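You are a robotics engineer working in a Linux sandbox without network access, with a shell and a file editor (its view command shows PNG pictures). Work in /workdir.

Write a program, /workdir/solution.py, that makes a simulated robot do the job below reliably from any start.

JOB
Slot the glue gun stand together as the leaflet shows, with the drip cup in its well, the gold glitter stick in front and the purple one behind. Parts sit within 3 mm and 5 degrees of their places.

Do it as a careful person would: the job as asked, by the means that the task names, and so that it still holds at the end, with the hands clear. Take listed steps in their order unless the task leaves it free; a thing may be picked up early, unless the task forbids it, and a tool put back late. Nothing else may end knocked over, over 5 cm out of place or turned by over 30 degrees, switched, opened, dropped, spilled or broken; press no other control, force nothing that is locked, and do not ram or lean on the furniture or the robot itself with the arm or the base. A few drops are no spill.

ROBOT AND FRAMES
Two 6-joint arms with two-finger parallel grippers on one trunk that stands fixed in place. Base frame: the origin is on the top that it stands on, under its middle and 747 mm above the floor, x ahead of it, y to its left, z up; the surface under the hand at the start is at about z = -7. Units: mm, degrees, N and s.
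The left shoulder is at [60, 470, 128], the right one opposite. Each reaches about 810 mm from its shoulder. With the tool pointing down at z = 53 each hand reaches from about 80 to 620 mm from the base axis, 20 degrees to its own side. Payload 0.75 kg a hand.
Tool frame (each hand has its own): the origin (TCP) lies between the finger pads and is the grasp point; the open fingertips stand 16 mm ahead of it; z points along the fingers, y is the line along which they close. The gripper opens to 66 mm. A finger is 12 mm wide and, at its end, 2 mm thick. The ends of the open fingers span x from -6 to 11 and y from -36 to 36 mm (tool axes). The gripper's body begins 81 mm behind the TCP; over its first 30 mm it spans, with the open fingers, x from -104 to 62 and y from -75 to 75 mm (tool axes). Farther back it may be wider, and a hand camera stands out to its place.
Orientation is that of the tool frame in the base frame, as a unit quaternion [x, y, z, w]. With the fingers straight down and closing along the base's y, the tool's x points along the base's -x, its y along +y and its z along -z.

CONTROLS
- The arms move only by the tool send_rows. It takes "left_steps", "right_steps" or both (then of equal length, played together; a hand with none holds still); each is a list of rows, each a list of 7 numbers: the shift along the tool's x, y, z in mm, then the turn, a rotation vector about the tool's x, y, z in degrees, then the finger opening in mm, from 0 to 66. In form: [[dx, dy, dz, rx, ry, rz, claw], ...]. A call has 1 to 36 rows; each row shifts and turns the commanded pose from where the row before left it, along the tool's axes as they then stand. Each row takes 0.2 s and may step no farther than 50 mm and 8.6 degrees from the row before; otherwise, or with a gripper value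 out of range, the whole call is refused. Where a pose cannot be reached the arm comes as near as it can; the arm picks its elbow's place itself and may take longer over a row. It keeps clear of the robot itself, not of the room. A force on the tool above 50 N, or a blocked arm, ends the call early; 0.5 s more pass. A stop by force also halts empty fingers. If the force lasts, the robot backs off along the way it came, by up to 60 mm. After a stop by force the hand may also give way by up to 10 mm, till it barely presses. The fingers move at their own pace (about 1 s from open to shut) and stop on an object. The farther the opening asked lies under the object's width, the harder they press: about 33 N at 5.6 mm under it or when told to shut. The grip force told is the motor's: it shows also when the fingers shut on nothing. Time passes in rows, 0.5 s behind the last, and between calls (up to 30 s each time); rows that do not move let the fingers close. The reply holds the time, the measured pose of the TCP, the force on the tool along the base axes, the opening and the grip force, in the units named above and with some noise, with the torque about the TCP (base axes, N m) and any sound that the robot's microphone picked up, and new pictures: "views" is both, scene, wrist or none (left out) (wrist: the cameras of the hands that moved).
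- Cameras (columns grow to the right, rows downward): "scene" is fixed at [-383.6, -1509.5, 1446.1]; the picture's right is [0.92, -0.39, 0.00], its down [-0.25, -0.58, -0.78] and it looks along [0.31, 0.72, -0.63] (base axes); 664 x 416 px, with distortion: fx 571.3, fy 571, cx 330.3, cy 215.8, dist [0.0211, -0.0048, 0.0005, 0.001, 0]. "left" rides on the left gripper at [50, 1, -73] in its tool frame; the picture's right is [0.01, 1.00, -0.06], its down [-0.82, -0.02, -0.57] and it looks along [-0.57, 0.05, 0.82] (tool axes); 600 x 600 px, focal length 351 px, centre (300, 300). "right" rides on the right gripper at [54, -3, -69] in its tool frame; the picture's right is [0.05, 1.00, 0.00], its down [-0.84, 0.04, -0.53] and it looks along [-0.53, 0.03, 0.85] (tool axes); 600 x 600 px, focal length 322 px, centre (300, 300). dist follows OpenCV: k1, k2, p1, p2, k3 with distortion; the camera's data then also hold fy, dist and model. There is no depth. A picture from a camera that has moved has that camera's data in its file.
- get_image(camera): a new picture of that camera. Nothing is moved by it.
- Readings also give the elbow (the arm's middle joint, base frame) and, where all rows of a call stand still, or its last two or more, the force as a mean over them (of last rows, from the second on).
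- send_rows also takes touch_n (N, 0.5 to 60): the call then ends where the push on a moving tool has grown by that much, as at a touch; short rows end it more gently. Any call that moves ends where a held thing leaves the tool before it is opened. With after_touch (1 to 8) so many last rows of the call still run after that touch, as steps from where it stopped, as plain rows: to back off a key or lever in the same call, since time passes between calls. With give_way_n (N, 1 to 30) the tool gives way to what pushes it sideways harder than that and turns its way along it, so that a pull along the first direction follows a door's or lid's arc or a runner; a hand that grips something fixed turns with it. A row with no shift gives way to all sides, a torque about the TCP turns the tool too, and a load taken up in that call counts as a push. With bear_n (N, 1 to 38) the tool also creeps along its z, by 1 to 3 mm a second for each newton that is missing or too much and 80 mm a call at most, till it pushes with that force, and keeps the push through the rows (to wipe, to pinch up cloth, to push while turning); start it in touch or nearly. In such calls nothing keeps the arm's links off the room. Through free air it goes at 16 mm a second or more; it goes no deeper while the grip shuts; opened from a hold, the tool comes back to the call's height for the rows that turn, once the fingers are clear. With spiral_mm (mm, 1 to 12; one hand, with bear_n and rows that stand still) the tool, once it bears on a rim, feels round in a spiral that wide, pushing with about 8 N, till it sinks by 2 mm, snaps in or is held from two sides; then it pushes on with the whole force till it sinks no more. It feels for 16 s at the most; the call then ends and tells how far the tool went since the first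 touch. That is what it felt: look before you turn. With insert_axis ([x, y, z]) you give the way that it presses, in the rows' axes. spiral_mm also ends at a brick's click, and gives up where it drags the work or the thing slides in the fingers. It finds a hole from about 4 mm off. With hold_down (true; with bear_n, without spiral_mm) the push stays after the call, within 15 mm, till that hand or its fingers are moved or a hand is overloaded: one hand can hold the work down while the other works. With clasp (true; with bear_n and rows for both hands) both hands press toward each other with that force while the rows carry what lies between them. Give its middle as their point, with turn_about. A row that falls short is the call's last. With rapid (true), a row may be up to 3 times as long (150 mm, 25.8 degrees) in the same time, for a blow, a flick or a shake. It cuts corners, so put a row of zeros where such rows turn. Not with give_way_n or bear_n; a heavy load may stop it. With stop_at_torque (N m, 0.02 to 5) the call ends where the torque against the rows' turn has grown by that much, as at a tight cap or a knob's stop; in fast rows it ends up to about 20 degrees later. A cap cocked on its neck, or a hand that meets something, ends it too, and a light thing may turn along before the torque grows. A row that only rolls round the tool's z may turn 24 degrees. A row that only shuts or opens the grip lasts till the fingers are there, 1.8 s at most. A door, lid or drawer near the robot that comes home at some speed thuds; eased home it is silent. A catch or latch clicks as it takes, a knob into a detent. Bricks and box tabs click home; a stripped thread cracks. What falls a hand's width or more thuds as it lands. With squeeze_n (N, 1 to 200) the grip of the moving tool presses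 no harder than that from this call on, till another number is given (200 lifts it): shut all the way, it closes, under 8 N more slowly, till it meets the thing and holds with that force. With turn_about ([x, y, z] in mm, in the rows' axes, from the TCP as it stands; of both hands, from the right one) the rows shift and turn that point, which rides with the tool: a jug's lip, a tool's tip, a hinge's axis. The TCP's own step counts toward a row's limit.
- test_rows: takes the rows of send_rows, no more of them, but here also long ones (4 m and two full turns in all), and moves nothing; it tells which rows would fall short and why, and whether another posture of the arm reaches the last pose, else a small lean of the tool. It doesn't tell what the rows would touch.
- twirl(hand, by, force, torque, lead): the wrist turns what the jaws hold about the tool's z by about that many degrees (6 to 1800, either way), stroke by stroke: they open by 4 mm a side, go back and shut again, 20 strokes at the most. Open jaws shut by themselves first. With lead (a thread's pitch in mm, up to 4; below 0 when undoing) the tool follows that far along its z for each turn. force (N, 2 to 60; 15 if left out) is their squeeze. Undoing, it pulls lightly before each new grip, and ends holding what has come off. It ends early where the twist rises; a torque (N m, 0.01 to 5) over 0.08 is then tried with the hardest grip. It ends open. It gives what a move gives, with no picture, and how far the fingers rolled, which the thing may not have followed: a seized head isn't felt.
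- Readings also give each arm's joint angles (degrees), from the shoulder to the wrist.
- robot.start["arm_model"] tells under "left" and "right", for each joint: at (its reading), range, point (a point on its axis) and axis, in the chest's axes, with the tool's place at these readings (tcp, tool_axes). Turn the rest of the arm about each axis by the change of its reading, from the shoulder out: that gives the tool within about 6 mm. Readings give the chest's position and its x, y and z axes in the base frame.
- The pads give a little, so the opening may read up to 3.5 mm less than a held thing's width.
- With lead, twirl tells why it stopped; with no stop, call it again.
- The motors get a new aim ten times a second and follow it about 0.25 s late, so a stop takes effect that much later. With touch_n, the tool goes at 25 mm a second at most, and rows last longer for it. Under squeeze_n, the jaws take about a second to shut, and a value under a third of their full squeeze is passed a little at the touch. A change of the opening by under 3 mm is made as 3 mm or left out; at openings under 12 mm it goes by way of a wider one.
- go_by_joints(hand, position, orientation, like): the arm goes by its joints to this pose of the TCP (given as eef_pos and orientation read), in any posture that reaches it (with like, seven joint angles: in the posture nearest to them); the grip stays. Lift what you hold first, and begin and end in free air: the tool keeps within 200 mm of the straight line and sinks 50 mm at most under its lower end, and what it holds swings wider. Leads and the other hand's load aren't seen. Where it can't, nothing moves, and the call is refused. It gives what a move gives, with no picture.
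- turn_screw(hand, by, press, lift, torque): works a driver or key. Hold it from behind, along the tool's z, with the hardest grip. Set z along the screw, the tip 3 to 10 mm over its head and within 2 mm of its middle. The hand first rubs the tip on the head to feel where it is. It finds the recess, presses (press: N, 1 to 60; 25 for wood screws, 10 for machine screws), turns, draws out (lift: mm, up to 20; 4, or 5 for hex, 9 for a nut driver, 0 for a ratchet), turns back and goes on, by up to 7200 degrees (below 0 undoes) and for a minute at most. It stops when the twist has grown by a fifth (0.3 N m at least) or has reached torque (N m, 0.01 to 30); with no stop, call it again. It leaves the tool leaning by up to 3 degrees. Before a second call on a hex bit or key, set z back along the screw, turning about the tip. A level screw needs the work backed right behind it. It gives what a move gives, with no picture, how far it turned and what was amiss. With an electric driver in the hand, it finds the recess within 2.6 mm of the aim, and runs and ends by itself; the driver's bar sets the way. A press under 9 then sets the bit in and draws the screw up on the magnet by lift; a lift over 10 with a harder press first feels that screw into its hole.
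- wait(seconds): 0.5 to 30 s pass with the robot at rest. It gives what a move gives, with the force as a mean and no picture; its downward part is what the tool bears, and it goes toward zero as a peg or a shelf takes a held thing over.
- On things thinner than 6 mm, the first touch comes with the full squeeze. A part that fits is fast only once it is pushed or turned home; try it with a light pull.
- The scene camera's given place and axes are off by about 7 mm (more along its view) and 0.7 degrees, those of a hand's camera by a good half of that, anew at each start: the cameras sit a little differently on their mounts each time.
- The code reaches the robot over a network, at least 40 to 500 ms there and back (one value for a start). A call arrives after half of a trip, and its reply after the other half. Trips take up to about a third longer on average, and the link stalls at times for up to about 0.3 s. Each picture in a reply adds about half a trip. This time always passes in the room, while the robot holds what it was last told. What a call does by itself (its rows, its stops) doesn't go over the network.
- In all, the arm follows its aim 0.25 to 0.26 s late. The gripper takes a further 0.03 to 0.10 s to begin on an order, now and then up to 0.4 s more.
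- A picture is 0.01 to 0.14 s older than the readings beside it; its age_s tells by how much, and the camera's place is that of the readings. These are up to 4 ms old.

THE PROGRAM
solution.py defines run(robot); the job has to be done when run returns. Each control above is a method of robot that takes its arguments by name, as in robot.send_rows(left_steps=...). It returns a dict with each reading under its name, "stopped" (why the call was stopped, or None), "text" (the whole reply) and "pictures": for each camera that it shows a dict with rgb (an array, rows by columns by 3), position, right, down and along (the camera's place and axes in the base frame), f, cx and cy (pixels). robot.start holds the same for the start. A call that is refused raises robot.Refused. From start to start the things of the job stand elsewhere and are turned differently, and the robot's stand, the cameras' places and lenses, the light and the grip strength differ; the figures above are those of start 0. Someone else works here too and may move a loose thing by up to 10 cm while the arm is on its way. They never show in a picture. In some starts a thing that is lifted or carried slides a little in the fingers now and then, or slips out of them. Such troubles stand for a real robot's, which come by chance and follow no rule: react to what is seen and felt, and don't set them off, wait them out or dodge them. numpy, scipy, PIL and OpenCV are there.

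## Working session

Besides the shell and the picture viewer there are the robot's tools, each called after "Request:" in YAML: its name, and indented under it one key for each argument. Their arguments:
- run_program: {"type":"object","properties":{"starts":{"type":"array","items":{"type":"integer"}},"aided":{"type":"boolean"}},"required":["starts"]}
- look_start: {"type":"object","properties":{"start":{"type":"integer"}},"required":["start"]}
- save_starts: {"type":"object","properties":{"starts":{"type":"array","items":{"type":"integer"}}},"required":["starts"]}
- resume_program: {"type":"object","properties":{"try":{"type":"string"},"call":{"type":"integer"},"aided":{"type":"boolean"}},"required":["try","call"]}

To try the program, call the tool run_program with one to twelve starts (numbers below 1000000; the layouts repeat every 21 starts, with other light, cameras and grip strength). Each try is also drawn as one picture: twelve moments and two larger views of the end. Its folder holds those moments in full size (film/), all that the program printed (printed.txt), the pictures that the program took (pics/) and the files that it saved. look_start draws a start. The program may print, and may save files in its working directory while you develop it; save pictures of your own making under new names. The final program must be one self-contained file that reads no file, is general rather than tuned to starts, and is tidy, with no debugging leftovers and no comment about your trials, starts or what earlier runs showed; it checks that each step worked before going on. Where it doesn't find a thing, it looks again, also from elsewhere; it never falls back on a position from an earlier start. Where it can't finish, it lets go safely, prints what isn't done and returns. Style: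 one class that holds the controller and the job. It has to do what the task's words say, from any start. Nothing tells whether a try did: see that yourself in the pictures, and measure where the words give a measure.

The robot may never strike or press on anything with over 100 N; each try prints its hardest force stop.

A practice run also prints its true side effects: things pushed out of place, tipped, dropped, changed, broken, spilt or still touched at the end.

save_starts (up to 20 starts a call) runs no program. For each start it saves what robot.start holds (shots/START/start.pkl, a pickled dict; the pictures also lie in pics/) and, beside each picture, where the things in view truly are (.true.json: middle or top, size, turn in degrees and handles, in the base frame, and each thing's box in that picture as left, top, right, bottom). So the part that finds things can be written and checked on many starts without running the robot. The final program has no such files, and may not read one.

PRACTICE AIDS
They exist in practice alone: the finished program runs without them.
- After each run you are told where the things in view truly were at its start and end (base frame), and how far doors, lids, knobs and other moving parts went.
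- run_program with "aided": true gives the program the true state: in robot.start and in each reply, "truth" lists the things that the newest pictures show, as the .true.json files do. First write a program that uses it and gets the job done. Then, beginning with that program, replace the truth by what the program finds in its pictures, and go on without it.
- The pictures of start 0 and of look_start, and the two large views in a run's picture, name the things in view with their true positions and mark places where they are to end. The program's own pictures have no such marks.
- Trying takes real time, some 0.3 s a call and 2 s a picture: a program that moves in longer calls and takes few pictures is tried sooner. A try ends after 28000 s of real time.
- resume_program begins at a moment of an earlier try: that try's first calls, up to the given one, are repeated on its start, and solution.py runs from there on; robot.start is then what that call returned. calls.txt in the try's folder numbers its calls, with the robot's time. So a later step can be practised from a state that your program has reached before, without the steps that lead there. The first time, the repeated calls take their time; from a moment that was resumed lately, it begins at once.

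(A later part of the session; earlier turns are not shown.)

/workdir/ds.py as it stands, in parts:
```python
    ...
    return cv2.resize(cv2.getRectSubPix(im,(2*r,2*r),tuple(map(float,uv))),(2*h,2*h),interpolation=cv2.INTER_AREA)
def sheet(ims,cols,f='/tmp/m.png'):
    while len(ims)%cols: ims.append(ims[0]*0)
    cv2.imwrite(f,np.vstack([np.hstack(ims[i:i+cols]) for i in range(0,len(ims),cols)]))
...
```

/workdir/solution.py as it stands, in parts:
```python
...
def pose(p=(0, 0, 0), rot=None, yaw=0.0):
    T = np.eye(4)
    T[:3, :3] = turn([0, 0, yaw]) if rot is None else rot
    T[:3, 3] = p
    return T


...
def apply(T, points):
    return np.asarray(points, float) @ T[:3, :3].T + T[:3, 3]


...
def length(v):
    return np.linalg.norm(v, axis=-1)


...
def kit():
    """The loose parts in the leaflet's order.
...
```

Request:
run_program:
  starts: [20,31502,52506,73508,105010,210015,315017,420018,525019,630004]
  aided: false

```text
start 20: the program ran to its end; ended at 394 s after 250 calls; force stops 0; side effects: none; picture: runs/022_start20/film.png
truly, at the start (base frame, mm): stand side middle [277.0, 98.0, 45.0], turned -94.0 degrees; stand side middle [360.0, 92.0, 45.0], turned -94.0 degrees; nozzle rest middle [272.0, -311.0, 28.0], turned -4.0 degrees; barrel rest middle [255.0, -407.0, 27.0], turned -11.0 degrees; drip cup middle [411.0, -94.0, 12.0], turned -72.0 degrees; gold glitter stick middle [403.0, -316.0, 52.0], turned 123.0 degrees; purple glitter stick middle [399.0, -363.0, 52.0], turned -172.0 degrees; stand base middle [305.0, -128.0, 9.0], turned -94.0 degrees; glue gun stand project board middle [343.0, -131.0, 4.0], turned -94.0 degrees; glue gun stand leaflet middle [615.0, -151.0, 124.0], turned -94.0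 degrees
truly, at the end (base frame, mm): stand side middle [283.0, -146.0, 47.0], turned -94.0 degrees; stand side middle [325.0, -149.0, 47.0], turned -94.0 degrees; nozzle rest middle [306.0, -119.0, 57.0], turned -4.0 degrees; barrel rest middle [302.0, -174.0, 79.0], turned -4.0 degrees; drip cup middle [310.0, -65.0, 17.0], turned -15.0 degrees; gold glitter stick middle [270.0, -208.0, 53.0], turned -180.0 degrees; purple glitter stick middle [328.0, -212.0, 53.0], turned -53.0 degrees; stand base middle [305.0, -128.0, 9.0], turned -94.0 degrees; yellow t-shirt middle [309.0, 429.0, 26.0], its own corners (two of the hem, then the upper outer ends) [[247.0, 409.0, -8.0], [301.0, 452.0, -8.0], [413.0, 411.0, -7.0], [330.0, 388.0, -8.0]], the middle of its top edge [323.0, 406.0, 68.0], 17% lying open; glue gun stand project board middle [343.0, -131.0, 4.0], turned -94.0 degrees; grey-potted succulent middle [656.0, 214.0, 44.0], turned 96.0 degrees; glue gun stand leaflet middle [615.0, -151.0, 124.0], turned -94.0 degrees

start 31502: the program ran to its end; ended at 473 s after 256 calls; force stops 0; side effects: none; picture: runs/022_start31502/film.png
truly, at the start (base frame, mm): stand side middle [255.0, 217.0, 43.0], turned -94.0 degrees; stand side middle [335.0, 211.0, 43.0], turned -94.0 degrees; nozzle rest middle [235.0, -264.0, 22.0], turned 172.0 degrees; barrel rest middle [252.0, -196.0, 25.0], turned 180.0 degrees; drip cup middle [371.0, 18.0, 11.0], turned -88.0 degrees; gold glitter stick middle [378.0, -182.0, 49.0], turned -5.0 degrees; purple glitter stick middle [375.0, -227.0, 49.0], turned 71.0 degrees; stand base middle [283.0, -1.0, 7.0], turned -94.0 degrees; glue gun stand project board middle [320.0, -3.0, 3.0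], turned -94.0 degrees; glue gun stand leaflet middle [588.0, -56.0, 123.0], turned -94.0 degrees; white-potted succulent middle [573.0, -406.0, 43.0], turned 172.0 degrees
truly, at the end (base frame, mm): stand side middle [261.0, -18.0, 45.0], turned -94.0 degrees; stand side middle [302.0, -21.0, 45.0], turned -94.0 degrees; nozzle rest middle [283.0, 9.0, 54.0], turned 176.0 degrees; barrel rest middle [280.0, -45.0, 76.0], turned 176.0 degrees; drip cup middle [288.0, 58.0, 16.0], turned -147.0 degrees; gold glitter stick middle [250.0, -78.0, 50.0], turned 55.0 degrees; purple glitter stick middle [306.0, -82.0, 50.0], turned 163.0 degrees; stand base middle [283.0, -1.0, 7.0], turned -94.0 degrees; glue gun stand project board middle [320.0, -3.0, 3.0], turned -94.0 degrees; yellow t-shirt middle [283.0, 557.0, 25.0], its own corners (two of the hem, then the upper outer ends) [[221.0, 536.0, -8.0], [275.0, 580.0, -8.0], [387.0, 539.0, -8.0], [304.0, 516.0, -9.0]], the middle of its top edge [297.0, 534.0, 67.0], 17% lying open; white-potted succulent middle [573.0, -406.0, 43.0], turned 172.0 degrees; glue gun stand leaflet middle [588.0, -56.0, 123.0], turned -94.0 degrees

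start 52506: the program ran to its end; ended at 411 s after 306 calls; force stops 0; side effects: none; picture: runs/022_start52506/film.png
truly, at the start (base frame, mm): stand side middle [267.0, 151.0, 51.0], turned -88.0 degrees; stand side middle [350.0, 154.0, 51.0], turned -88.0 degrees; nozzle rest middle [305.0, -258.0, 33.0], turned -178.0 degrees; barrel rest middle [307.0, -331.0, 36.0], turned -178.0 degrees; drip cup middle [398.0, 89.0, 18.0], turned 67.0 degrees; gold glitter stick middle [436.0, -250.0, 58.0], turned 3.0 degrees; purple glitter stick middle [438.0, -296.0, 58.0], turned 154.0 degrees; stand base middle [318.0, -72.0, 14.0], turned -88.0 degrees; glue gun stand project board middle [357.0, -71.0, 9.0], turned -88.0 degrees; glue gun stand leaflet middle [632.0, -69.0, 129.0], turned -89.0 degrees
truly, at the end (base frame, mm): stand side middle [297.0, -91.0, 53.0], turned -88.0 degrees; stand side middle [340.0, -90.0, 53.0], turned -88.0 degrees; nozzle rest middle [318.0, -61.0, 63.0], turned -178.0 degrees; barrel rest middle [320.0, -118.0, 85.0], turned -179.0 degrees; drip cup middle [317.0, -9.0, 23.0], turned -1.0 degrees; gold glitter stick middle [292.0, -155.0, 59.0], turned 63.0 degrees; purple glitter stick middle [350.0, -154.0, 59.0], turned -86.0 degrees; stand base middle [318.0, -71.0, 14.0], turned -88.0 degrees; glue gun stand project board middle [357.0, -71.0, 9.0], turned -88.0 degrees; yellow t-shirt middle [263.0, 483.0, 31.0], its own corners (two of the hem, then the upper outer ends) [[204.0, 456.0, -2.0], [253.0, 505.0, -2.0], [369.0, 475.0, -2.0], [289.0, 444.0, -3.0]], the middle of its top edge [280.0, 462.0, 73.0], 17% lying open; glue gun stand leaflet middle [632.0, -69.0, 129.0], turned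 -89.0 degrees

start 73508: the program ran to its end; ended at 365 s after 259 calls; force stops 0; side effects: none; picture: runs/022_start73508/film.png
truly, at the start (base frame, mm): stand side middle [270.0, 231.0, 49.0], turned -88.0 degrees; stand side middle [350.0, 234.0, 49.0], turned -88.0 degrees; nozzle rest middle [310.0, -165.0, 32.0], turned 2.0 degrees; barrel rest middle [313.0, -236.0, 35.0], turned 2.0 degrees; drip cup middle [436.0, 165.0, 17.0], turned 81.0 degrees; gold glitter stick middle [437.0, -156.0, 56.0], turned 94.0 degrees; purple glitter stick middle [439.0, -202.0, 56.0], turned 169.0 degrees; stand base middle [321.0, 15.0, 13.0], turned -88.0 degrees; glue gun stand project board middle [359.0, 17.0, 9.0], turned -88.0 degrees; glue gun stand leaflet middle [619.0, 17.0, 129.0], turned -88.0 degrees
truly, at the end (base frame, mm): stand side middle [302.0, -5.0, 51.0], turned -87.0 degrees; stand side middle [343.0, -3.0, 51.0], turned -87.0 degrees; nozzle rest middle [321.0, 24.0, 60.0], turned 2.0 degrees; barrel rest middle [324.0, -31.0, 82.0], turned 2.0 degrees; drip cup middle [320.0, 75.0, 22.0], turned 70.0 degrees; gold glitter stick middle [297.0, -67.0, 57.0], turned 154.0 degrees; purple glitter stick middle [354.0, -64.0, 57.0], turned -101.0 degrees; stand base middle [321.0, 15.0, 13.0], turned -88.0 degrees; glue gun stand project board middle [359.0, 17.0, 9.0], turned -88.0 degrees; yellow t-shirt middle [260.0, 569.0, 31.0], its own corners (two of the hem, then the upper outer ends) [[201.0, 542.0, -3.0], [250.0, 591.0, -3.0], [366.0, 563.0, -2.0], [286.0, 531.0, -3.0]], the middle of its top edge [277.0, 548.0, 73.0], 17% lying open; glue gun stand leaflet middle [619.0, 17.0, 129.0], turned -88.0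 degrees

start 105010: the program ran to its end; ended at 360 s after 249 calls; force stops 0; side effects: none; picture: runs/022_start105010/film.png
truly, at the start (base frame, mm): stand side middle [273.0, 172.0, 50.0], turned -91.0 degrees; stand side middle [358.0, 171.0, 50.0], turned -91.0 degrees; nozzle rest middle [310.0, -227.0, 28.0], turned 3.0 degrees; barrel rest middle [291.0, -323.0, 35.0], turned -1.0 degrees; drip cup middle [400.0, 126.0, 16.0], turned -93.0 degrees; gold glitter stick middle [427.0, -246.0, 57.0], turned -138.0 degrees; purple glitter stick middle [426.0, -294.0, 57.0], turned -45.0 degrees; stand base middle [315.0, -58.0, 12.0], turned -91.0 degrees; glue gun stand project board middle [355.0, -59.0, 7.0], turned -91.0 degrees; glue gun stand leaflet middle [628.0, -99.0, 127.0], turned -91.0 degrees
truly, at the end (base frame, mm): stand side middle [292.0, -78.0, 52.0], turned -91.0 degrees; stand side middle [336.0, -79.0, 52.0], turned -91.0 degrees; nozzle rest middle [315.0, -48.0, 62.0], turned -1.0 degrees; barrel rest middle [314.0, -106.0, 85.0], turned -1.0 degrees; drip cup middle [316.0, 5.0, 21.0], turned -156.0 degrees; gold glitter stick middle [284.0, -143.0, 58.0], turned -79.0 degrees; purple glitter stick middle [343.0, -144.0, 58.0], turned 75.0 degrees; stand base middle [315.0, -58.0, 12.0], turned -91.0 degrees; yellow t-shirt middle [287.0, 498.0, 29.0], its own corners (two of the hem, then the upper outer ends) [[226.0, 474.0, -5.0], [277.0, 521.0, -5.0], [392.0, 486.0, -5.0], [310.0, 459.0, -5.0]], the middle of its top edge [302.0, 476.0, 71.0], 17% lying open; glue gun stand project board middle [355.0, -59.0, 7.0], turned -91.0 degrees; glue gun stand leaflet middle [628.0, -99.0, 127.0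], turned -91.0 degrees

start 210015: the program ran to its end; ended at 354 s after 262 calls; force stops 0; side effects: none; picture: runs/022_start210015/film.png
truly, at the start (base frame, mm): stand side middle [264.0, 183.0, 53.0], turned -88.0 degrees; stand side middle [347.0, 185.0, 53.0], turned -88.0 degrees; nozzle rest middle [305.0, -302.0, 35.0], turned -178.0 degrees; barrel rest middle [303.0, -229.0, 38.0], turned -178.0 degrees; drip cup middle [425.0, -11.0, 19.0], turned 96.0 degrees; gold glitter stick middle [435.0, -220.0, 60.0], turned -126.0 degrees; purple glitter stick middle [437.0, -267.0, 60.0], turned 8.0 degrees; stand base middle [316.0, -42.0, 15.0], turned -88.0 degrees; glue gun stand project board middle [355.0, -40.0, 11.0], turned -88.0 degrees; glue gun stand leaflet middle [629.0, -105.0, 130.0], turned -88.0 degrees; grey-potted succulent middle [664.0, 253.0, 50.0], turned 10.0 degrees
truly, at the end (base frame, mm): stand side middle [295.0, -62.0, 55.0], turned -88.0 degrees; stand side middle [338.0, -61.0, 55.0], turned -88.0 degrees; nozzle rest middle [316.0, -32.0, 65.0], turned -178.0 degrees; barrel rest middle [317.0, -89.0, 87.0], turned -178.0 degrees; drip cup middle [314.0, 20.0, 24.0], turned 126.0 degrees; gold glitter stick middle [290.0, -127.0, 61.0], turned -66.0 degrees; purple glitter stick middle [349.0, -124.0, 61.0], turned 128.0 degrees; stand base middle [316.0, -42.0, 15.0], turned -88.0 degrees; yellow t-shirt middle [260.0, 513.0, 33.0], its own corners (two of the hem, then the upper outer ends) [[201.0, 486.0, -1.0], [250.0, 535.0, -1.0], [366.0, 506.0, -1.0], [286.0, 475.0, -1.0]], the middle of its top edge [277.0, 492.0, 74.0], 17% lying open; glue gun stand project board middle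 [355.0, -40.0, 11.0], turned -88.0 degrees; glue gun stand leaflet middle [629.0, -105.0, 130.0], turned -88.0 degrees; grey-potted succulent middle [664.0, 253.0, 50.0], turned 10.0 degrees

start 315017: the program ran to its end; ended at 420 s after 249 calls; force stops 0; side effects: none; picture: runs/022_start315017/film.png
truly, at the start (base frame, mm): stand side middle [281.0, 86.0, 52.0], turned -92.0 degrees; stand side middle [361.0, 83.0, 52.0], turned -92.0 degrees; nozzle rest middle [289.0, -310.0, 35.0], turned 178.0 degrees; barrel rest middle [286.0, -381.0, 38.0], turned 178.0 degrees; drip cup middle [445.0, -108.0, 20.0], turned 90.0 degrees; gold glitter stick middle [416.0, -312.0, 59.0], turned -29.0 degrees; purple glitter stick middle [414.0, -357.0, 59.0], turned -80.0 degrees; stand base middle [315.0, -132.0, 16.0], turned -92.0 degrees; glue gun stand project board middle [352.0, -134.0, 12.0], turned -92.0 degrees; glue gun stand leaflet middle [625.0, -145.0, 132.0], turned -92.0 degrees
truly, at the end (base frame, mm): stand side middle [294.0, -150.0, 54.0], turned -92.0 degrees; stand side middle [335.0, -152.0, 54.0], turned -92.0 degrees; nozzle rest middle [316.0, -123.0, 64.0], turned 178.0 degrees; barrel rest middle [314.0, -178.0, 85.0], turned 178.0 degrees; drip cup middle [319.0, -72.0, 25.0], turned 89.0 degrees; gold glitter stick middle [284.0, -211.0, 60.0], turned 31.0 degrees; purple glitter stick middle [340.0, -214.0, 60.0], turned 40.0 degrees; stand base middle [315.0, -132.0, 16.0], turned -92.0 degrees; glue gun stand project board middle [352.0, -134.0, 12.0], turned -92.0 degrees; yellow t-shirt middle [298.0, 425.0, 34.0], its own corners (two of the hem, then the upper outer ends) [[238.0, 403.0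, 1.0], [290.0, 448.0, 1.0], [404.0, 410.0, 1.0], [321.0, 385.0, 0.0]], the middle of its top edge [313.0, 403.0, 76.0], 17% lying open; glue gun stand leaflet middle [625.0, -145.0, 132.0], turned -92.0 degrees

start 420018: the program ran to its end; ended at 414 s after 306 calls; force stops 0; side effects: none; picture: runs/022_start420018/film.png
truly, at the start (base frame, mm): stand side middle [278.0, 192.0, 53.0], turned -89.0 degrees; stand side middle [359.0, 193.0, 53.0], turned -89.0 degrees; nozzle rest middle [307.0, -278.0, 35.0], turned -179.0 degrees; barrel rest middle [306.0, -206.0, 38.0], turned -179.0 degrees; drip cup middle [396.0, 154.0, 20.0], turned 152.0 degrees; gold glitter stick middle [434.0, -201.0, 59.0], turned 76.0 degrees; purple glitter stick middle [435.0, -247.0, 59.0], turned 106.0 degrees; stand base middle [323.0, -26.0, 16.0], turned -89.0 degrees; glue gun stand project board middle [361.0, -25.0, 12.0], turned -89.0 degrees; glue gun stand leaflet middle [626.0, 14.0, 132.0], turned -88.0 degrees
truly, at the end (base frame, mm): stand side middle [302.0, -44.0, 54.0], turned -90.0 degrees; stand side middle [344.0, -44.0, 54.0], turned -90.0 degrees; nozzle rest middle [323.0, -16.0, 64.0], turned -180.0 degrees; barrel rest middle [323.0, -71.0, 86.0], turned -180.0 degrees; drip cup middle [324.0, 36.0, 25.0], turned 67.0 degrees; gold glitter stick middle [295.0, -107.0, 60.0], turned 136.0 degrees; purple glitter stick middle [351.0, -106.0, 60.0], turned -165.0 degrees; stand base middle [323.0, -26.0, 16.0], turned -90.0 degrees; glue gun stand project board middle [361.0, -25.0, 12.0], turned -89.0 degrees; yellow t-shirt middle [279.0, 530.0, 34.0], its own corners (two of the hem, then the upper outer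 ends) [[220.0, 505.0, 1.0], [270.0, 553.0, 1.0], [385.0, 520.0, 1.0], [304.0, 491.0, 0.0]], the middle of its top edge [295.0, 509.0, 76.0], 17% lying open; glue gun stand leaflet middle [626.0, 14.0, 132.0], turned -88.0 degrees; grey-potted succulent middle [668.0, -401.0, 52.0], turned -113.0 degrees; cactus middle [661.0, 420.0, 80.0], turned -115.0 degrees

start 525019: the program ran to its end; ended at 428 s after 256 calls; force stops 0; side effects: none; picture: runs/022_start525019/film.png
truly, at the start (base frame, mm): stand side middle [270.0, 81.0, 45.0], turned -87.0 degrees; stand side middle [352.0, 85.0, 45.0], turned -87.0 degrees; nozzle rest middle [323.0, -392.0, 27.0], turned -177.0 degrees; barrel rest middle [315.0, -349.0, 26.0], turned -160.0 degrees; drip cup middle [440.0, -95.0, 12.0], turned -55.0 degrees; gold glitter stick middle [448.0, -309.0, 51.0], turned 163.0 degrees; purple glitter stick middle [450.0, -354.0, 51.0], turned 125.0 degrees; cactus middle [511.0, 436.0, 71.0], turned 50.0 degrees; yellow t-shirt middle [256.0, 416.0, 26.0], its own corners (two of the hem, then the upper outer ends) [[198.0, 388.0, -8.0], [245.0, 438.0, -8.0], [362.0, 411.0, -8.0], [282.0, 378.0, -8.0]], the middle of its top edge [273.0, 395.0, 68.0], 17% lying open; white-potted succulent middle [626.0, 308.0, 43.0], turned 56.0 degrees; stand base middle [327.0, -137.0, 8.0], turned -87.0 degrees
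truly, at the end (base frame, mm): stand side middle [307.0, -157.0, 46.0], turned -86.0 degrees; stand side middle [350.0, -155.0, 46.0], turned -86.0 degrees; nozzle rest middle [327.0, -128.0, 56.0], turned -177.0 degrees; barrel rest middle [330.0, -183.0, 78.0], turned -176.0 degrees; drip cup middle [325.0, -75.0, 17.0], turned 6.0 degrees; gold glitter stick middle [304.0, -220.0, 52.0], turned -137.0 degrees; purple glitter stick middle [361.0, -217.0, 52.0], turned -115.0 degrees; stand base middle [327.0, -137.0, 8.0], turned -87.0 degrees; glue gun stand project board middle [365.0, -135.0, 4.0], turned -87.0 degrees; yellow t-shirt middle [256.0, 416.0, 26.0], its own corners (two of the hem, then the upper outer ends) [[198.0, 388.0, -8.0], [245.0, 438.0, -8.0], [362.0, 411.0, -8.0], [282.0, 378.0, -8.0]], the middle of its top edge [273.0, 395.0, 68.0], 17% lying open; cactus middle [511.0, 436.0, 71.0], turned 50.0 degrees; white-potted succulent middle [626.0, 308.0, 43.0], turned 56.0 degrees; cactus middle [676.0, -441.0, 71.0], turned -9.0 degrees; glue gun stand leaflet middle [630.0, -105.0, 123.0], turned -87.0 degrees

start 630004: the program ran to its end; ended at 407 s after 305 calls; force stops 0; side effects: none; picture: runs/022_start630004/film.png
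truly, at the start (base frame, mm): stand side middle [290.0, 162.0, 47.0], turned -94.0 degrees; stand side middle [374.0, 156.0, 47.0], turned -94.0 degrees; nozzle rest middle [286.0, -254.0, 29.0], turned -4.0 degrees; barrel rest middle [281.0, -328.0, 32.0], turned -4.0 degrees; drip cup middle [428.0, -16.0, 13.0], turned 178.0 degrees; gold glitter stick middle [420.0, -259.0, 53.0], turned -151.0 degrees; purple glitter stick middle [416.0, -307.0, 53.0], turned -138.0 degrees; stand base middle [319.0, -68.0, 9.0], turned -94.0 degrees; glue gun stand project board middle [358.0, -71.0, 4.0], turned -94.0 degrees; glue gun stand leaflet middle [628.0, -73.0, 124.0], turned -94.0 degrees
truly, at the end (base frame, mm): stand side middle [296.0, -86.0, 48.0], turned -94.0 degrees; stand side middle [340.0, -89.0, 48.0], turned -94.0 degrees; nozzle rest middle [320.0, -58.0, 58.0], turned -4.0 degrees; barrel rest middle [316.0, -115.0, 81.0], turned -4.0 degrees; drip cup middle [324.0, -5.0, 18.0], turned -152.0 degrees; gold glitter stick middle [284.0, -150.0, 54.0], turned -91.0 degrees; purple glitter stick middle [343.0, -155.0, 54.0], turned -18.0 degrees; stand base middle [320.0, -68.0, 9.0], turned -94.0 degrees; yellow t-shirt middle [321.0, 489.0, 26.0], its own corners (two of the hem, then the upper outer ends) [[259.0, 469.0, -8.0], [313.0, 513.0, -8.0], [426.0, 471.0, -7.0], [342.0, 449.0, -8.0]], the middle of its top edge [335.0, 467.0, 68.0], 17% lying open; glue gun stand project board middle [358.0, -71.0, 4.0], turned -94.0 degrees; glue gun stand leaflet middle [628.0, -73.0, 124.0], turned -94.0 degrees; clear tub middle [626.0, 498.0, 57.0], turned -43.0 degrees
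```

```bash
cd /workdir && cp solution.py old/solution_022.py && cat > t25.py <<'E'
from solution import *
import glob
# start: (front side xy, purple xy at the start -> size), base end (x,y,z,yaw), ends: front, back, nozzle, barrel, cup, gold, purple
D={20:((277,98,399,-363),(305,-128,9,-94),[(283,-146,47,-94),(325,-149,47,-94),(306,-119,57,-4),(302,-174,79,-4),(310,-65,17),(270,-208,53),(328,-212,53)]),
31502:((255,217,375,-227),(283,-1,7,-94),[(261,-18,45,-94),(302,-21,45,-94),(283,9,54,176),(280,-45,76,176),(288,58,16),(250,-78,50),(306,-82,50)]),
52506:((267,151,438,-296),(318,-71,14,-88),[(297,-91,53,-88),(340,-90,53,-88),(318,-61,63,-178),(320,-118,85,-179),(317,-9,23),(292,-155,59),(350,-154,59)]),
73508:((270,231,439,-202),(321,15,13,-88),[(302,-5,51,-87),(343,-3,51,-87),(321,24,60,2),(324,-31,82,2),(320,75,22),(297,-67,57),(354,-64,57)]),
105010:((273,172,426,-294),(315,-58,12,-91),[(292,-78,52,-91),(336,-79,52,-91),(315,-48,62,-1),(314,-106,85,-1),(316,5,21),(284,-143,58),(343,-144,58)]),
210015:((264,183,437,-267),(316,-42,15,-88),[(295,-62,55,-88),(338,-61,55,-88),(316,-32,65,-178),(317,-89,87,-178),(314,20,24),(290,-127,61),(349,-124,61)]),
315017:((281,86,414,-357),(315,-132,16,-92),[(294,-150,54,-92),(335,-152,54,-92),(316,-123,64,178),(314,-178,85,178),(319,-72,25),(284,-211,60),(340,-214,60)]),
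420018:((278,192,435,-247),(323,-26,16,-90),[(302,-44,54,-90),(344,-44,54,-90),(323,-16,64,-180),(323,-71,86,-180),(324,36,25),(295,-107,60),(351,-106,60)]),
525019:((270,81,450,-354),(327,-137,8,-87),[(307,-157,46,-86),(350,-155,46,-86),(327,-128,56,-177),(330,-183,78,-176),(325,-75,17),(304,-220,52),(361,-217,52)]),
630004:((290,162,416,-307),(320,-68,9,-94),[(296,-86,48,-94),(340,-89,48,-94),(320,-58,58,-4),(316,-115,81,-4),(324,-5,18),(284,-150,54),(343,-155,54)])}
P=kit();P[0],P[1]=P[1],P[0]
for s,(a,b,E) in D.items():
    k=np.hypot(a[0]-a[2],a[1]-a[3])/np.hypot(464,160);W=pose((b[0],b[1],b[2]+9*k),yaw=b[3])
    err=[length(apply(W,apply(p.seat,p.middle)*k)-e[:3]) for p,e in zip(P,E)]
    yaw=[abs((e[3]-b[3]-o+m/2)%m-m/2) for e,o,m in zip(E,(0,0,90,90),(360,360,180,180))]
    print(s,'size %.3f'%k,'mm off',np.round(err,1),'worst turn',max(yaw),'printed:',repr(open(f'runs/022_start{s}/printed.txt').read()))
ims=[]
for s in D:
    f=sorted(glob.glob(f'runs/022_start{s}/pics/*.png'));im=cv2.imread(f[-2])[::-1,::-1]
    im=cv2.resize(im[70:400,135:465].copy(),(320,320));cv2.putText(im,str(s),(5,20),0,.6,(0,0,255),2);ims.append(im)
cv2.imwrite('/tmp/m.png',np.vstack([np.hstack(ims[:5]),np.hstack(ims[5:])]))
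E
python t25.py
```

```text
20 size 0.972 mm off [1.8 1.7 1.  1.1 1.7 0.8 0.9] worst turn 0.0 printed: ''
31502 size 0.937 mm off [0.4 0.4 0.9 1.1 1.2 0.8 0.7] worst turn 0.0 printed: ''
52506 size 0.975 mm off [0.9 0.9 0.5 0.5 1.3 0.4 1.2] worst turn 1.0 printed: ''
73508 size 0.947 mm off [1.4 0.9 0.7 1.5 1.3 1.7 1.9] worst turn 1.0 printed: ''
105010 size 0.999 mm off [1.1 1.2 0.2 0.2 1.1 0.8 0.7] worst turn 0.0 printed: ''
210015 size 0.982 mm off [0.4 0.3 1.  0.7 0.9 1.1 1.1] worst turn 0.0 printed: ''
315017 size 0.942 mm off [0.6 0.7 1.2 1.  1.9 0.7 1.2] worst turn 0.0 printed: ''
420018 size 0.950 mm off [1.3 1.3 0.7 0.9 1.6 0.6 0.9] worst turn 0.0 printed: ''
525019 size 0.959 mm off [1.2 1.5 0.8 0.6 1.4 1.5 1. ] worst turn 1.0 printed: ''
630004 size 0.989 mm off [1.7 1.5 0.8 0.8 0.6 0.8 1.4] worst turn 0.0 printed: ''
```

View /tmp/m.png

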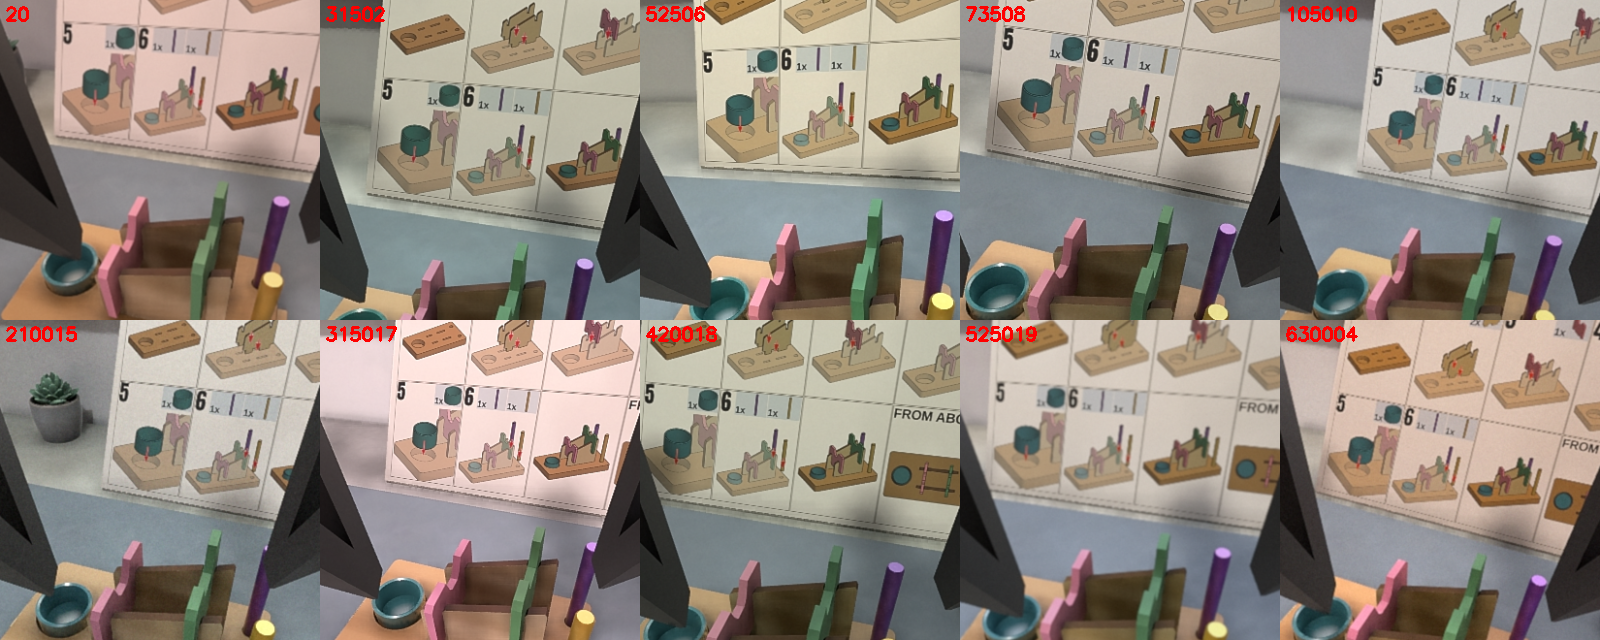

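Request:
run_program:
  starts: [42000,63001,84003,126005,147007,168009,189011,231012,252013,273014]
  aided: false

```text
start 42000: the program ran to its end; ended at 373 s after 255 calls; force stops 0; side effects: none; picture: runs/023_start42000/film.png
truly, at the start (base frame, mm): stand side middle [261.0, 202.0, 48.0], turned -91.0 degrees; stand side middle [345.0, 201.0, 48.0], turned -91.0 degrees; nozzle rest middle [279.0, -291.0, 30.0], turned 179.0 degrees; barrel rest middle [280.0, -217.0, 33.0], turned 179.0 degrees; drip cup middle [422.0, 93.0, 15.0], turned 24.0 degrees; gold glitter stick middle [415.0, -214.0, 55.0], turned -83.0 degrees; purple glitter stick middle [414.0, -262.0, 55.0], turned -146.0 degrees; stand base middle [303.0, -28.0, 11.0], turned -91.0 degrees; glue gun stand project board middle [342.0, -28.0, 6.0], turned -91.0 degrees; glue gun stand leaflet middle [615.0, -32.0, 125.0], turned -91.0 degrees; grey-potted succulent middle [614.0, -491.0, 45.0], turned -154.0 degrees; brush pot middle [654.0, 320.0, 40.0], turned 122.0 degrees
truly, at the end (base frame, mm): stand side middle [281.0, -47.0, 50.0], turned -91.0 degrees; stand side middle [325.0, -48.0, 50.0], turned -91.0 degrees; nozzle rest middle [303.0, -18.0, 60.0], turned 180.0 degrees; barrel rest middle [303.0, -75.0, 83.0], turned 179.0 degrees; drip cup middle [304.0, 36.0, 20.0], turned 25.0 degrees; gold glitter stick middle [272.0, -112.0, 56.0], turned -23.0 degrees; purple glitter stick middle [332.0, -113.0, 56.0], turned -56.0 degrees; stand base middle [303.0, -28.0, 11.0], turned -91.0 degrees; yellow t-shirt middle [274.0, 529.0, 28.0], its own corners (two of the hem, then the upper outer ends) [[213.0, 505.0, -6.0], [264.0, 552.0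, -6.0], [379.0, 517.0, -6.0], [297.0, 489.0, -6.0]], the middle of its top edge [289.0, 507.0, 69.0], 17% lying open; glue gun stand project board middle [342.0, -28.0, 6.0], turned -91.0 degrees; brush pot middle [654.0, 320.0, 40.0], turned 122.0 degrees; cactus middle [558.0, 533.0, 73.0], turned 58.0 degrees; glue gun stand leaflet middle [615.0, -32.0, 125.0], turned -91.0 degrees; grey-potted succulent middle [614.0, -491.0, 45.0], turned -154.0 degrees

start 63001: the program ran to its end; ended at 431 s after 285 calls; force stops 0; side effects: none; picture: runs/023_start63001/film.png
truly, at the start (base frame, mm): stand side middle [295.0, 179.0, 47.0], turned -93.0 degrees; stand side middle [375.0, 175.0, 47.0], turned -93.0 degrees; nozzle rest middle [297.0, -219.0, 30.0], turned 177.0 degrees; barrel rest middle [293.0, -290.0, 33.0], turned 177.0 degrees; drip cup middle [421.0, 81.0, 15.0], turned 19.0 degrees; gold glitter stick middle [425.0, -222.0, 53.0], turned -97.0 degrees; purple glitter stick middle [422.0, -268.0, 53.0], turned 164.0 degrees; stand base middle [325.0, -41.0, 11.0], turned -93.0 degrees; glue gun stand project board middle [363.0, -43.0, 7.0], turned -93.0 degrees; brush pot middle [111.0, 279.0, 41.0], turned -34.0 degrees; glue gun stand leaflet middle [622.0, -99.0, 126.0], turned -93.0 degrees; grey-potted succulent middle [681.0, 249.0, 46.0], turned 44.0 degrees
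truly, at the end (base frame, mm): stand side middle [304.0, -59.0, 49.0], turned -93.0 degrees; stand side middle [345.0, -61.0, 49.0], turned -93.0 degrees; nozzle rest middle [326.0, -32.0, 58.0], turned 177.0 degrees; barrel rest middle [323.0, -86.0, 80.0], turned 177.0 degrees; drip cup middle [330.0, 20.0, 19.0], turned 110.0 degrees; gold glitter stick middle [293.0, -120.0, 54.0], turned -38.0 degrees; purple glitter stick middle [350.0, -123.0, 54.0], turned -106.0 degrees; brush pot middle [111.0, 279.0, 41.0], turned -34.0 degrees; stand base middle [325.0, -41.0, 11.0], turned -93.0 degrees; glue gun stand project board middle [363.0, -43.0, 7.0], turned -93.0 degrees; yellow t-shirt middle [317.0, 517.0, 29.0], its own corners (two of the hem, then the upper outer ends) [[256.0, 495.0, -5.0], [309.0, 540.0, -5.0], [422.0, 500.0, -5.0], [339.0, 476.0, -5.0]], the middle of its top edge [332.0, 494.0, 70.0], 17% lying open; glue gun stand leaflet middle [622.0, -99.0, 126.0], turned -93.0 degrees; grey-potted succulent middle [681.0, 249.0, 46.0], turned 44.0 degrees
the drip cup is not where it was

start 84003: the program ran to its end; ended at 362 s after 262 calls; force stops 0; side effects: none; picture: runs/023_start84003/film.png
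truly, at the start (base frame, mm): stand side middle [261.0, 224.0, 51.0], turned -89.0 degrees; stand side middle [345.0, 225.0, 51.0], turned -89.0 degrees; nozzle rest middle [292.0, -191.0, 33.0], turned -179.0 degrees; barrel rest middle [293.0, -265.0, 36.0], turned -179.0 degrees; drip cup middle [410.0, 118.0, 17.0], turned -132.0 degrees; gold glitter stick middle [425.0, -185.0, 57.0], turned -119.0 degrees; purple glitter stick middle [426.0, -233.0, 57.0], turned 131.0 degrees; stand base middle [309.0, -3.0, 13.0], turned -89.0 degrees; glue gun stand project board middle [348.0, -2.0, 8.0], turned -89.0 degrees; glue gun stand leaflet middle [618.0, 36.0, 128.0], turned -89.0 degrees; white-potted succulent middle [670.0, -437.0, 48.0], turned -81.0 degrees
truly, at the end (base frame, mm): stand side middle [288.0, -22.0, 53.0], turned -89.0 degrees; stand side middle [331.0, -21.0, 53.0], turned -89.0 degrees; nozzle rest middle [309.0, 8.0, 62.0], turned -178.0 degrees; barrel rest middle [310.0, -49.0, 85.0], turned -179.0 degrees; drip cup middle [309.0, 62.0, 22.0], turned -141.0 degrees; gold glitter stick middle [281.0, -87.0, 58.0], turned -60.0 degrees; purple glitter stick middle [340.0, -85.0, 58.0], turned -139.0 degrees; stand base middle [309.0, -2.0, 13.0], turned -89.0 degrees; yellow t-shirt middle [265.0, 553.0, 30.0], its own corners (two of the hem, then the upper outer ends) [[205.0, 527.0, -4.0], [255.0, 575.0, -4.0], [371.0, 543.0, -3.0], [289.0, 514.0, -4.0]], the middle of its top edge [281.0, 531.0, 72.0], 17% lying open; glue gun stand project board middle [348.0, -2.0, 8.0], turned -89.0 degrees; glue gun stand leaflet middle [618.0, 36.0, 128.0], turned -89.0 degrees

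start 126005: the program ran to its end; ended at 394 s after 274 calls; force stops 0; side effects: none; picture: runs/023_start126005/film.png
truly, at the start (base frame, mm): stand side middle [271.0, 205.0, 48.0], turned -88.0 degrees; stand side middle [354.0, 207.0, 48.0], turned -88.0 degrees; nozzle rest middle [309.0, -201.0, 30.0], turned 2.0 degrees; barrel rest middle [312.0, -273.0, 33.0], turned 2.0 degrees; drip cup middle [414.0, 173.0, 15.0], turned 0.0 degrees; gold glitter stick middle [440.0, -193.0, 54.0], turned 37.0 degrees; purple glitter stick middle [441.0, -239.0, 54.0], turned -136.0 degrees; stand base middle [322.0, -16.0, 11.0], turned -88.0 degrees; glue gun stand project board middle [361.0, -15.0, 6.0], turned -88.0 degrees; glue gun stand leaflet middle [633.0, -8.0, 126.0], turned -87.0 degrees; white-potted succulent middle [621.0, 326.0, 46.0], turned 75.0 degrees; brush pot middle [619.0, -331.0, 41.0], turned -60.0 degrees
truly, at the end (base frame, mm): stand side middle [303.0, -36.0, 49.0], turned -88.0 degrees; stand side middle [345.0, -35.0, 49.0], turned -88.0 degrees; nozzle rest middle [322.0, -6.0, 59.0], turned 2.0 degrees; barrel rest middle [325.0, -62.0, 81.0], turned 2.0 degrees; drip cup middle [321.0, 46.0, 19.0], turned 1.0 degrees; gold glitter stick middle [297.0, -99.0, 55.0], turned 97.0 degrees; purple glitter stick middle [355.0, -97.0, 55.0], turned -16.0 degrees; stand base middle [323.0, -16.0, 11.0], turned -88.0 degrees; glue gun stand project board middle [361.0, -15.0, 6.0], turned -88.0 degrees; yellow t-shirt middle [267.0, 538.0, 28.0], its own corners (two of the hem, then the upper outer ends) [[208.0, 512.0, -5.0], [257.0, 560.0, -5.0], [373.0, 531.0, -5.0], [292.0, 500.0, -6.0]], the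 middle of its top edge [283.0, 517.0, 70.0], 17% lying open; brush pot middle [619.0, -331.0, 41.0], turned -60.0 degrees; white-potted succulent middle [621.0, 326.0, 46.0], turned 75.0 degrees; glue gun stand leaflet middle [633.0, -8.0, 126.0], turned -87.0 degrees; clear tub middle [521.0, 593.0, 59.0], turned 170.0 degrees
the right hand was stopped

start 147007: the program ran to its end; ended at 515 s after 279 calls; force stops 0; side effects: none; picture: runs/023_start147007/film.png
truly, at the start (base frame, mm): stand side middle [301.0, 180.0, 47.0], turned -94.0 degrees; stand side middle [383.0, 174.0, 47.0], turned -94.0 degrees; nozzle rest middle [288.0, -319.0, 25.0], turned -180.0 degrees; barrel rest middle [296.0, -227.0, 32.0], turned 176.0 degrees; drip cup middle [459.0, 44.0, 14.0], turned 140.0 degrees; gold glitter stick middle [427.0, -233.0, 53.0], turned -11.0 degrees; purple glitter stick middle [423.0, -279.0, 53.0], turned -159.0 degrees; stand base middle [329.0, -45.0, 10.0], turned -94.0 degrees; glue gun stand project board middle [367.0, -48.0, 6.0], turned -94.0 degrees; glue gun stand leaflet middle [638.0, -94.0, 125.0], turned -94.0 degrees
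truly, at the end (base frame, mm): stand side middle [305.0, -62.0, 49.0], turned -94.0 degrees; stand side middle [348.0, -65.0, 49.0], turned -94.0 degrees; nozzle rest middle [329.0, -35.0, 58.0], turned 176.0 degrees; barrel rest middle [325.0, -90.0, 81.0], turned 176.0 degrees; drip cup middle [333.0, 18.0, 19.0], turned 57.0 degrees; gold glitter stick middle [293.0, -125.0, 54.0], turned 49.0 degrees; purple glitter stick middle [351.0, -128.0, 54.0], turned -39.0 degrees; stand base middle [328.0, -44.0, 10.0], turned -94.0 degrees; glue gun stand project board middle [367.0, -48.0, 6.0], turned -94.0 degrees; yellow t-shirt middle [331.0, 512.0, 27.0], its own corners (two of the hem, then the upper outer ends) [[270.0, 492.0, -6.0], [323.0, 535.0, -6.0], [436.0, 494.0, -6.0], [353.0, 471.0, -7.0]], the middle of its top edge [345.0, 489.0, 69.0], 17% lying open; glue gun stand leaflet middle [638.0, -94.0, 125.0], turned -94.0 degrees; cactus middle [669.0, 387.0, 73.0], turned -92.0 degrees

start 168009: the program ran to its end; ended at 383 s after 259 calls; force stops 0; side effects: none; picture: runs/023_start168009/film.png
truly, at the start (base frame, mm): stand side middle [304.0, 177.0, 43.0], turned -93.0 degrees; stand side middle [384.0, 172.0, 43.0], turned -93.0 degrees; nozzle rest middle [301.0, -242.0, 22.0], turned -179.0 degrees; barrel rest middle [299.0, -290.0, 29.0], turned 177.0 degrees; drip cup middle [461.0, 37.0, 11.0], turned -83.0 degrees; gold glitter stick middle [431.0, -224.0, 50.0], turned -158.0 degrees; purple glitter stick middle [428.0, -269.0, 50.0], turned 61.0 degrees; stand base middle [333.0, -42.0, 7.0], turned -93.0 degrees; glue gun stand project board middle [371.0, -44.0, 3.0], turned -93.0 degrees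; glue gun stand leaflet middle [641.0, -9.0, 123.0], turned -95.0 degrees; cactus middle [96.0, 278.0, 71.0], turned -102.0 degrees; grey-potted succulent middle [635.0, -475.0, 43.0], turned -32.0 degrees
truly, at the end (base frame, mm): stand side middle [312.0, -60.0, 45.0], turned -94.0 degrees; stand side middle [354.0, -63.0, 45.0], turned -94.0 degrees; nozzle rest middle [335.0, -34.0, 54.0], turned 176.0 degrees; barrel rest middle [331.0, -88.0, 76.0], turned 176.0 degrees; drip cup middle [339.0, 18.0, 16.0], turned -145.0 degrees; gold glitter stick middle [301.0, -121.0, 51.0], turned -83.0 degrees; purple glitter stick middle [357.0, -125.0, 51.0], turned 150.0 degrees; cactus middle [96.0, 278.0, 71.0], turned -102.0 degrees; stand base middle [334.0, -43.0, 7.0], turned -94.0 degrees; glue gun stand project board middle [371.0, -44.0, 3.0], turned -93.0 degrees; yellow t-shirt middle [329.0, 515.0, 25.0], its own corners (two of the hem, then the upper outer ends) [[268.0, 494.0, -8.0], [321.0, 538.0, -8.0], [434.0, 498.0, -8.0], [351.0, 475.0, -9.0]], the middle of its top edge [343.0, 493.0, 67.0], 17% lying open; glue gun stand leaflet middle [641.0, -9.0, 123.0], turned -95.0 degrees

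start 189011: the program ran to its end; ended at 353 s after 255 calls; force stops 0; side effects: none; picture: runs/023_start189011/film.png
truly, at the start (base frame, mm): stand side middle [264.0, 181.0, 48.0], turned -89.0 degrees; stand side middle [345.0, 182.0, 48.0], turned -89.0 degrees; nozzle rest middle [286.0, -269.0, 27.0], turned 179.0 degrees; barrel rest middle [294.0, -219.0, 34.0], turned -179.0 degrees; drip cup middle [439.0, -34.0, 16.0], turned -4.0 degrees; gold glitter stick middle [423.0, -214.0, 55.0], turned -7.0 degrees; purple glitter stick middle [423.0, -260.0, 55.0], turned -163.0 degrees; stand base middle [310.0, -38.0, 12.0], turned -89.0 degrees; glue gun stand project board middle [349.0, -37.0, 8.0], turned -89.0 degrees; glue gun stand leaflet middle [621.0, -33.0, 128.0], turned -89.0 degrees
truly, at the end (base frame, mm): stand side middle [290.0, -57.0, 50.0], turned -89.0 degrees; stand side middle [332.0, -57.0, 50.0], turned -89.0 degrees; nozzle rest middle [311.0, -29.0, 60.0], turned -179.0 degrees; barrel rest middle [312.0, -83.0, 82.0], turned -179.0 degrees; drip cup middle [311.0, 24.0, 21.0], turned 9.0 degrees; gold glitter stick middle [284.0, -119.0, 56.0], turned 51.0 degrees; purple glitter stick middle [340.0, -119.0, 56.0], turned -43.0 degrees; stand base middle [311.0, -38.0, 12.0], turned -89.0 degrees; glue gun stand project board middle [349.0, -37.0, 8.0], turned -89.0 degrees; yellow t-shirt middle [265.0, 518.0, 30.0], its own corners (two of the hem, then the upper outer ends) [[205.0, 492.0, -4.0], [255.0, 540.0, -4.0], [371.0, 508.0, -4.0], [290.0, 479.0, -4.0]], the middle of its top edge [281.0, 496.0, 72.0], 17% lying open; clear tub middle [541.0, 515.0, 61.0], turned -137.0 degrees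; glue gun stand leaflet middle [621.0, -33.0, 128.0], turned -89.0 degrees

start 231012: the program ran to its end; ended at 352 s after 251 calls; force stops 0; side effects: none; picture: runs/023_start231012/film.png
truly, at the start (base frame, mm): stand side middle [271.0, 178.0, 45.0], turned -94.0 degrees; stand side middle [350.0, 172.0, 45.0], turned -94.0 degrees; nozzle rest middle [261.0, -282.0, 28.0], turned 176.0 degrees; barrel rest middle [266.0, -212.0, 31.0], turned 176.0 degrees; drip cup middle [395.0, 19.0, 13.0], turned 3.0 degrees; gold glitter stick middle [391.0, -217.0, 51.0], turned 111.0 degrees; purple glitter stick middle [388.0, -262.0, 51.0], turned 179.0 degrees; stand base middle [298.0, -38.0, 10.0], turned -94.0 degrees; glue gun stand project board middle [334.0, -41.0, 5.0], turned -94.0 degrees; glue gun stand leaflet middle [607.0, -60.0, 126.0], turned -94.0 degrees
truly, at the end (base frame, mm): stand side middle [276.0, -54.0, 47.0], turned -94.0 degrees; stand side middle [317.0, -57.0, 47.0], turned -94.0 degrees; nozzle rest middle [299.0, -28.0, 56.0], turned 176.0 degrees; barrel rest middle [295.0, -82.0, 77.0], turned 176.0 degrees; drip cup middle [302.0, 22.0, 18.0], turned -96.0 degrees; gold glitter stick middle [265.0, -114.0, 52.0], turned 171.0 degrees; purple glitter stick middle [320.0, -118.0, 52.0], turned -74.0 degrees; stand base middle [298.0, -38.0, 10.0], turned -94.0 degrees; glue gun stand project board middle [334.0, -41.0, 5.0], turned -94.0 degrees; yellow t-shirt middle [299.0, 520.0, 28.0], its own corners (two of the hem, then the upper outer ends) [[237.0, 499.0, -6.0], [291.0, 543.0, -6.0], [403.0, 501.0, -6.0], [320.0, 479.0, -6.0]], the middle of its top edge [313.0, 497.0, 70.0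], 17% lying open; grey-potted succulent middle [518.0, 519.0, 45.0], turned 105.0 degrees; brush pot middle [588.0, -470.0, 40.0], turned -88.0 degrees; glue gun stand leaflet middle [607.0, -60.0, 126.0], turned -94.0 degrees

start 252013: the program ran to its end; ended at 361 s after 243 calls; force stops 0; side effects: none; picture: runs/023_start252013/film.png
truly, at the start (base frame, mm): stand side middle [282.0, 80.0, 46.0], turned -90.0 degrees; stand side middle [362.0, 80.0, 46.0], turned -90.0 degrees; nozzle rest middle [302.0, -362.0, 25.0], turned 180.0 degrees; barrel rest middle [307.0, -313.0, 32.0], turned -180.0 degrees; drip cup middle [426.0, 25.0, 14.0], turned -12.0 degrees; gold glitter stick middle [433.0, -309.0, 52.0], turned -117.0 degrees; purple glitter stick middle [433.0, -354.0, 52.0], turned 26.0 degrees; yellow t-shirt middle [285.0, 421.0, 28.0], its own corners (two of the hem, then the upper outer ends) [[225.0, 396.0, -5.0], [275.0, 443.0, -5.0], [391.0, 410.0, -5.0], [309.0, 382.0, -6.0]], the middle of its top edge [301.0, 399.0, 70.0], 17% lying open; stand base middle [325.0, -135.0, 10.0], turned -90.0 degrees; glue gun stand project board middle [363.0, -135.0, 6.0], turned -90.0 degrees; glue gun stand leaflet middle [632.0, -125.0, 126.0], turned -89.0 degrees
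truly, at the end (base frame, mm): stand side middle [306.0, -154.0, 48.0], turned -89.0 degrees; stand side middle [347.0, -154.0, 48.0], turned -89.0 degrees; nozzle rest middle [326.0, -126.0, 57.0], turned -179.0 degrees; barrel rest middle [326.0, -181.0, 79.0], turned -180.0 degrees; drip cup middle [326.0, -75.0, 19.0], turned -11.0 degrees; gold glitter stick middle [299.0, -215.0, 53.0], turned -57.0 degrees; purple glitter stick middle [355.0, -215.0, 53.0], turned 146.0 degrees; stand base middle [326.0, -136.0, 10.0], turned -89.0 degrees; glue gun stand project board middle [362.0, -135.0, 6.0], turned -90.0 degrees; yellow t-shirt middle [285.0, 421.0, 28.0], its own corners (two of the hem, then the upper outer ends) [[225.0, 396.0, -5.0], [275.0, 443.0, -5.0], [391.0, 410.0, -5.0], [309.0, 382.0, -6.0]], the middle of its top edge [301.0, 399.0, 70.0], 17% lying open; glue gun stand leaflet middle [632.0, -125.0, 126.0], turned -89.0 degrees
the left hand was stopped

start 273014: the program ran to its end; ended at 407 s after 243 calls; force stops 0; side effects: none; picture: runs/023_start273014/film.png
truly, at the start (base frame, mm): stand side middle [280.0, 104.0, 53.0], turned -93.0 degrees; stand side middle [363.0, 100.0, 53.0], turned -93.0 degrees; nozzle rest middle [285.0, -305.0, 35.0], turned -3.0 degrees; barrel rest middle [281.0, -378.0, 38.0], turned -3.0 degrees; drip cup middle [436.0, 49.0, 20.0], turned -56.0 degrees; gold glitter stick middle [416.0, -308.0, 60.0], turned 79.0 degrees; purple glitter stick middle [414.0, -354.0, 60.0], turned 140.0 degrees; stand base middle [313.0, -122.0, 16.0], turned -93.0 degrees; glue gun stand project board middle [352.0, -123.0, 11.0], turned -93.0 degrees; glue gun stand leaflet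 middle [624.0, -137.0, 131.0], turned -93.0 degrees; cactus middle [620.0, -580.0, 79.0], turned -76.0 degrees; yellow t-shirt middle [303.0, 436.0, 33.0], its own corners (two of the hem, then the upper outer ends) [[242.0, 414.0, 0.0], [295.0, 459.0, 0.0], [409.0, 420.0, 0.0], [326.0, 396.0, -1.0]], the middle of its top edge [318.0, 413.0, 75.0], 17% lying open
truly, at the end (base frame, mm): stand side middle [291.0, -140.0, 55.0], turned -93.0 degrees; stand side middle [334.0, -142.0, 55.0], turned -93.0 degrees; nozzle rest middle [314.0, -112.0, 64.0], turned -3.0 degrees; barrel rest middle [312.0, -168.0, 87.0], turned -3.0 degrees; drip cup middle [317.0, -58.0, 25.0], turned -115.0 degrees; gold glitter stick middle [281.0, -202.0, 61.0], turned 140.0 degrees; purple glitter stick middle [339.0, -206.0, 61.0], turned -101.0 degrees; stand base middle [313.0, -122.0, 16.0], turned -93.0 degrees; yellow t-shirt middle [303.0, 436.0, 33.0], its own corners (two of the hem, then the upper outer ends) [[242.0, 414.0, 0.0], [295.0, 459.0, 0.0], [409.0, 420.0, 0.0], [326.0, 396.0, -1.0]], the middle of its top edge [318.0, 413.0, 75.0], 17% lying open; glue gun stand project board middle [352.0, -124.0, 11.0], turned -93.0 degrees; glue gun stand leaflet middle [624.0, -137.0, 131.0], turned -93.0 degrees
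```

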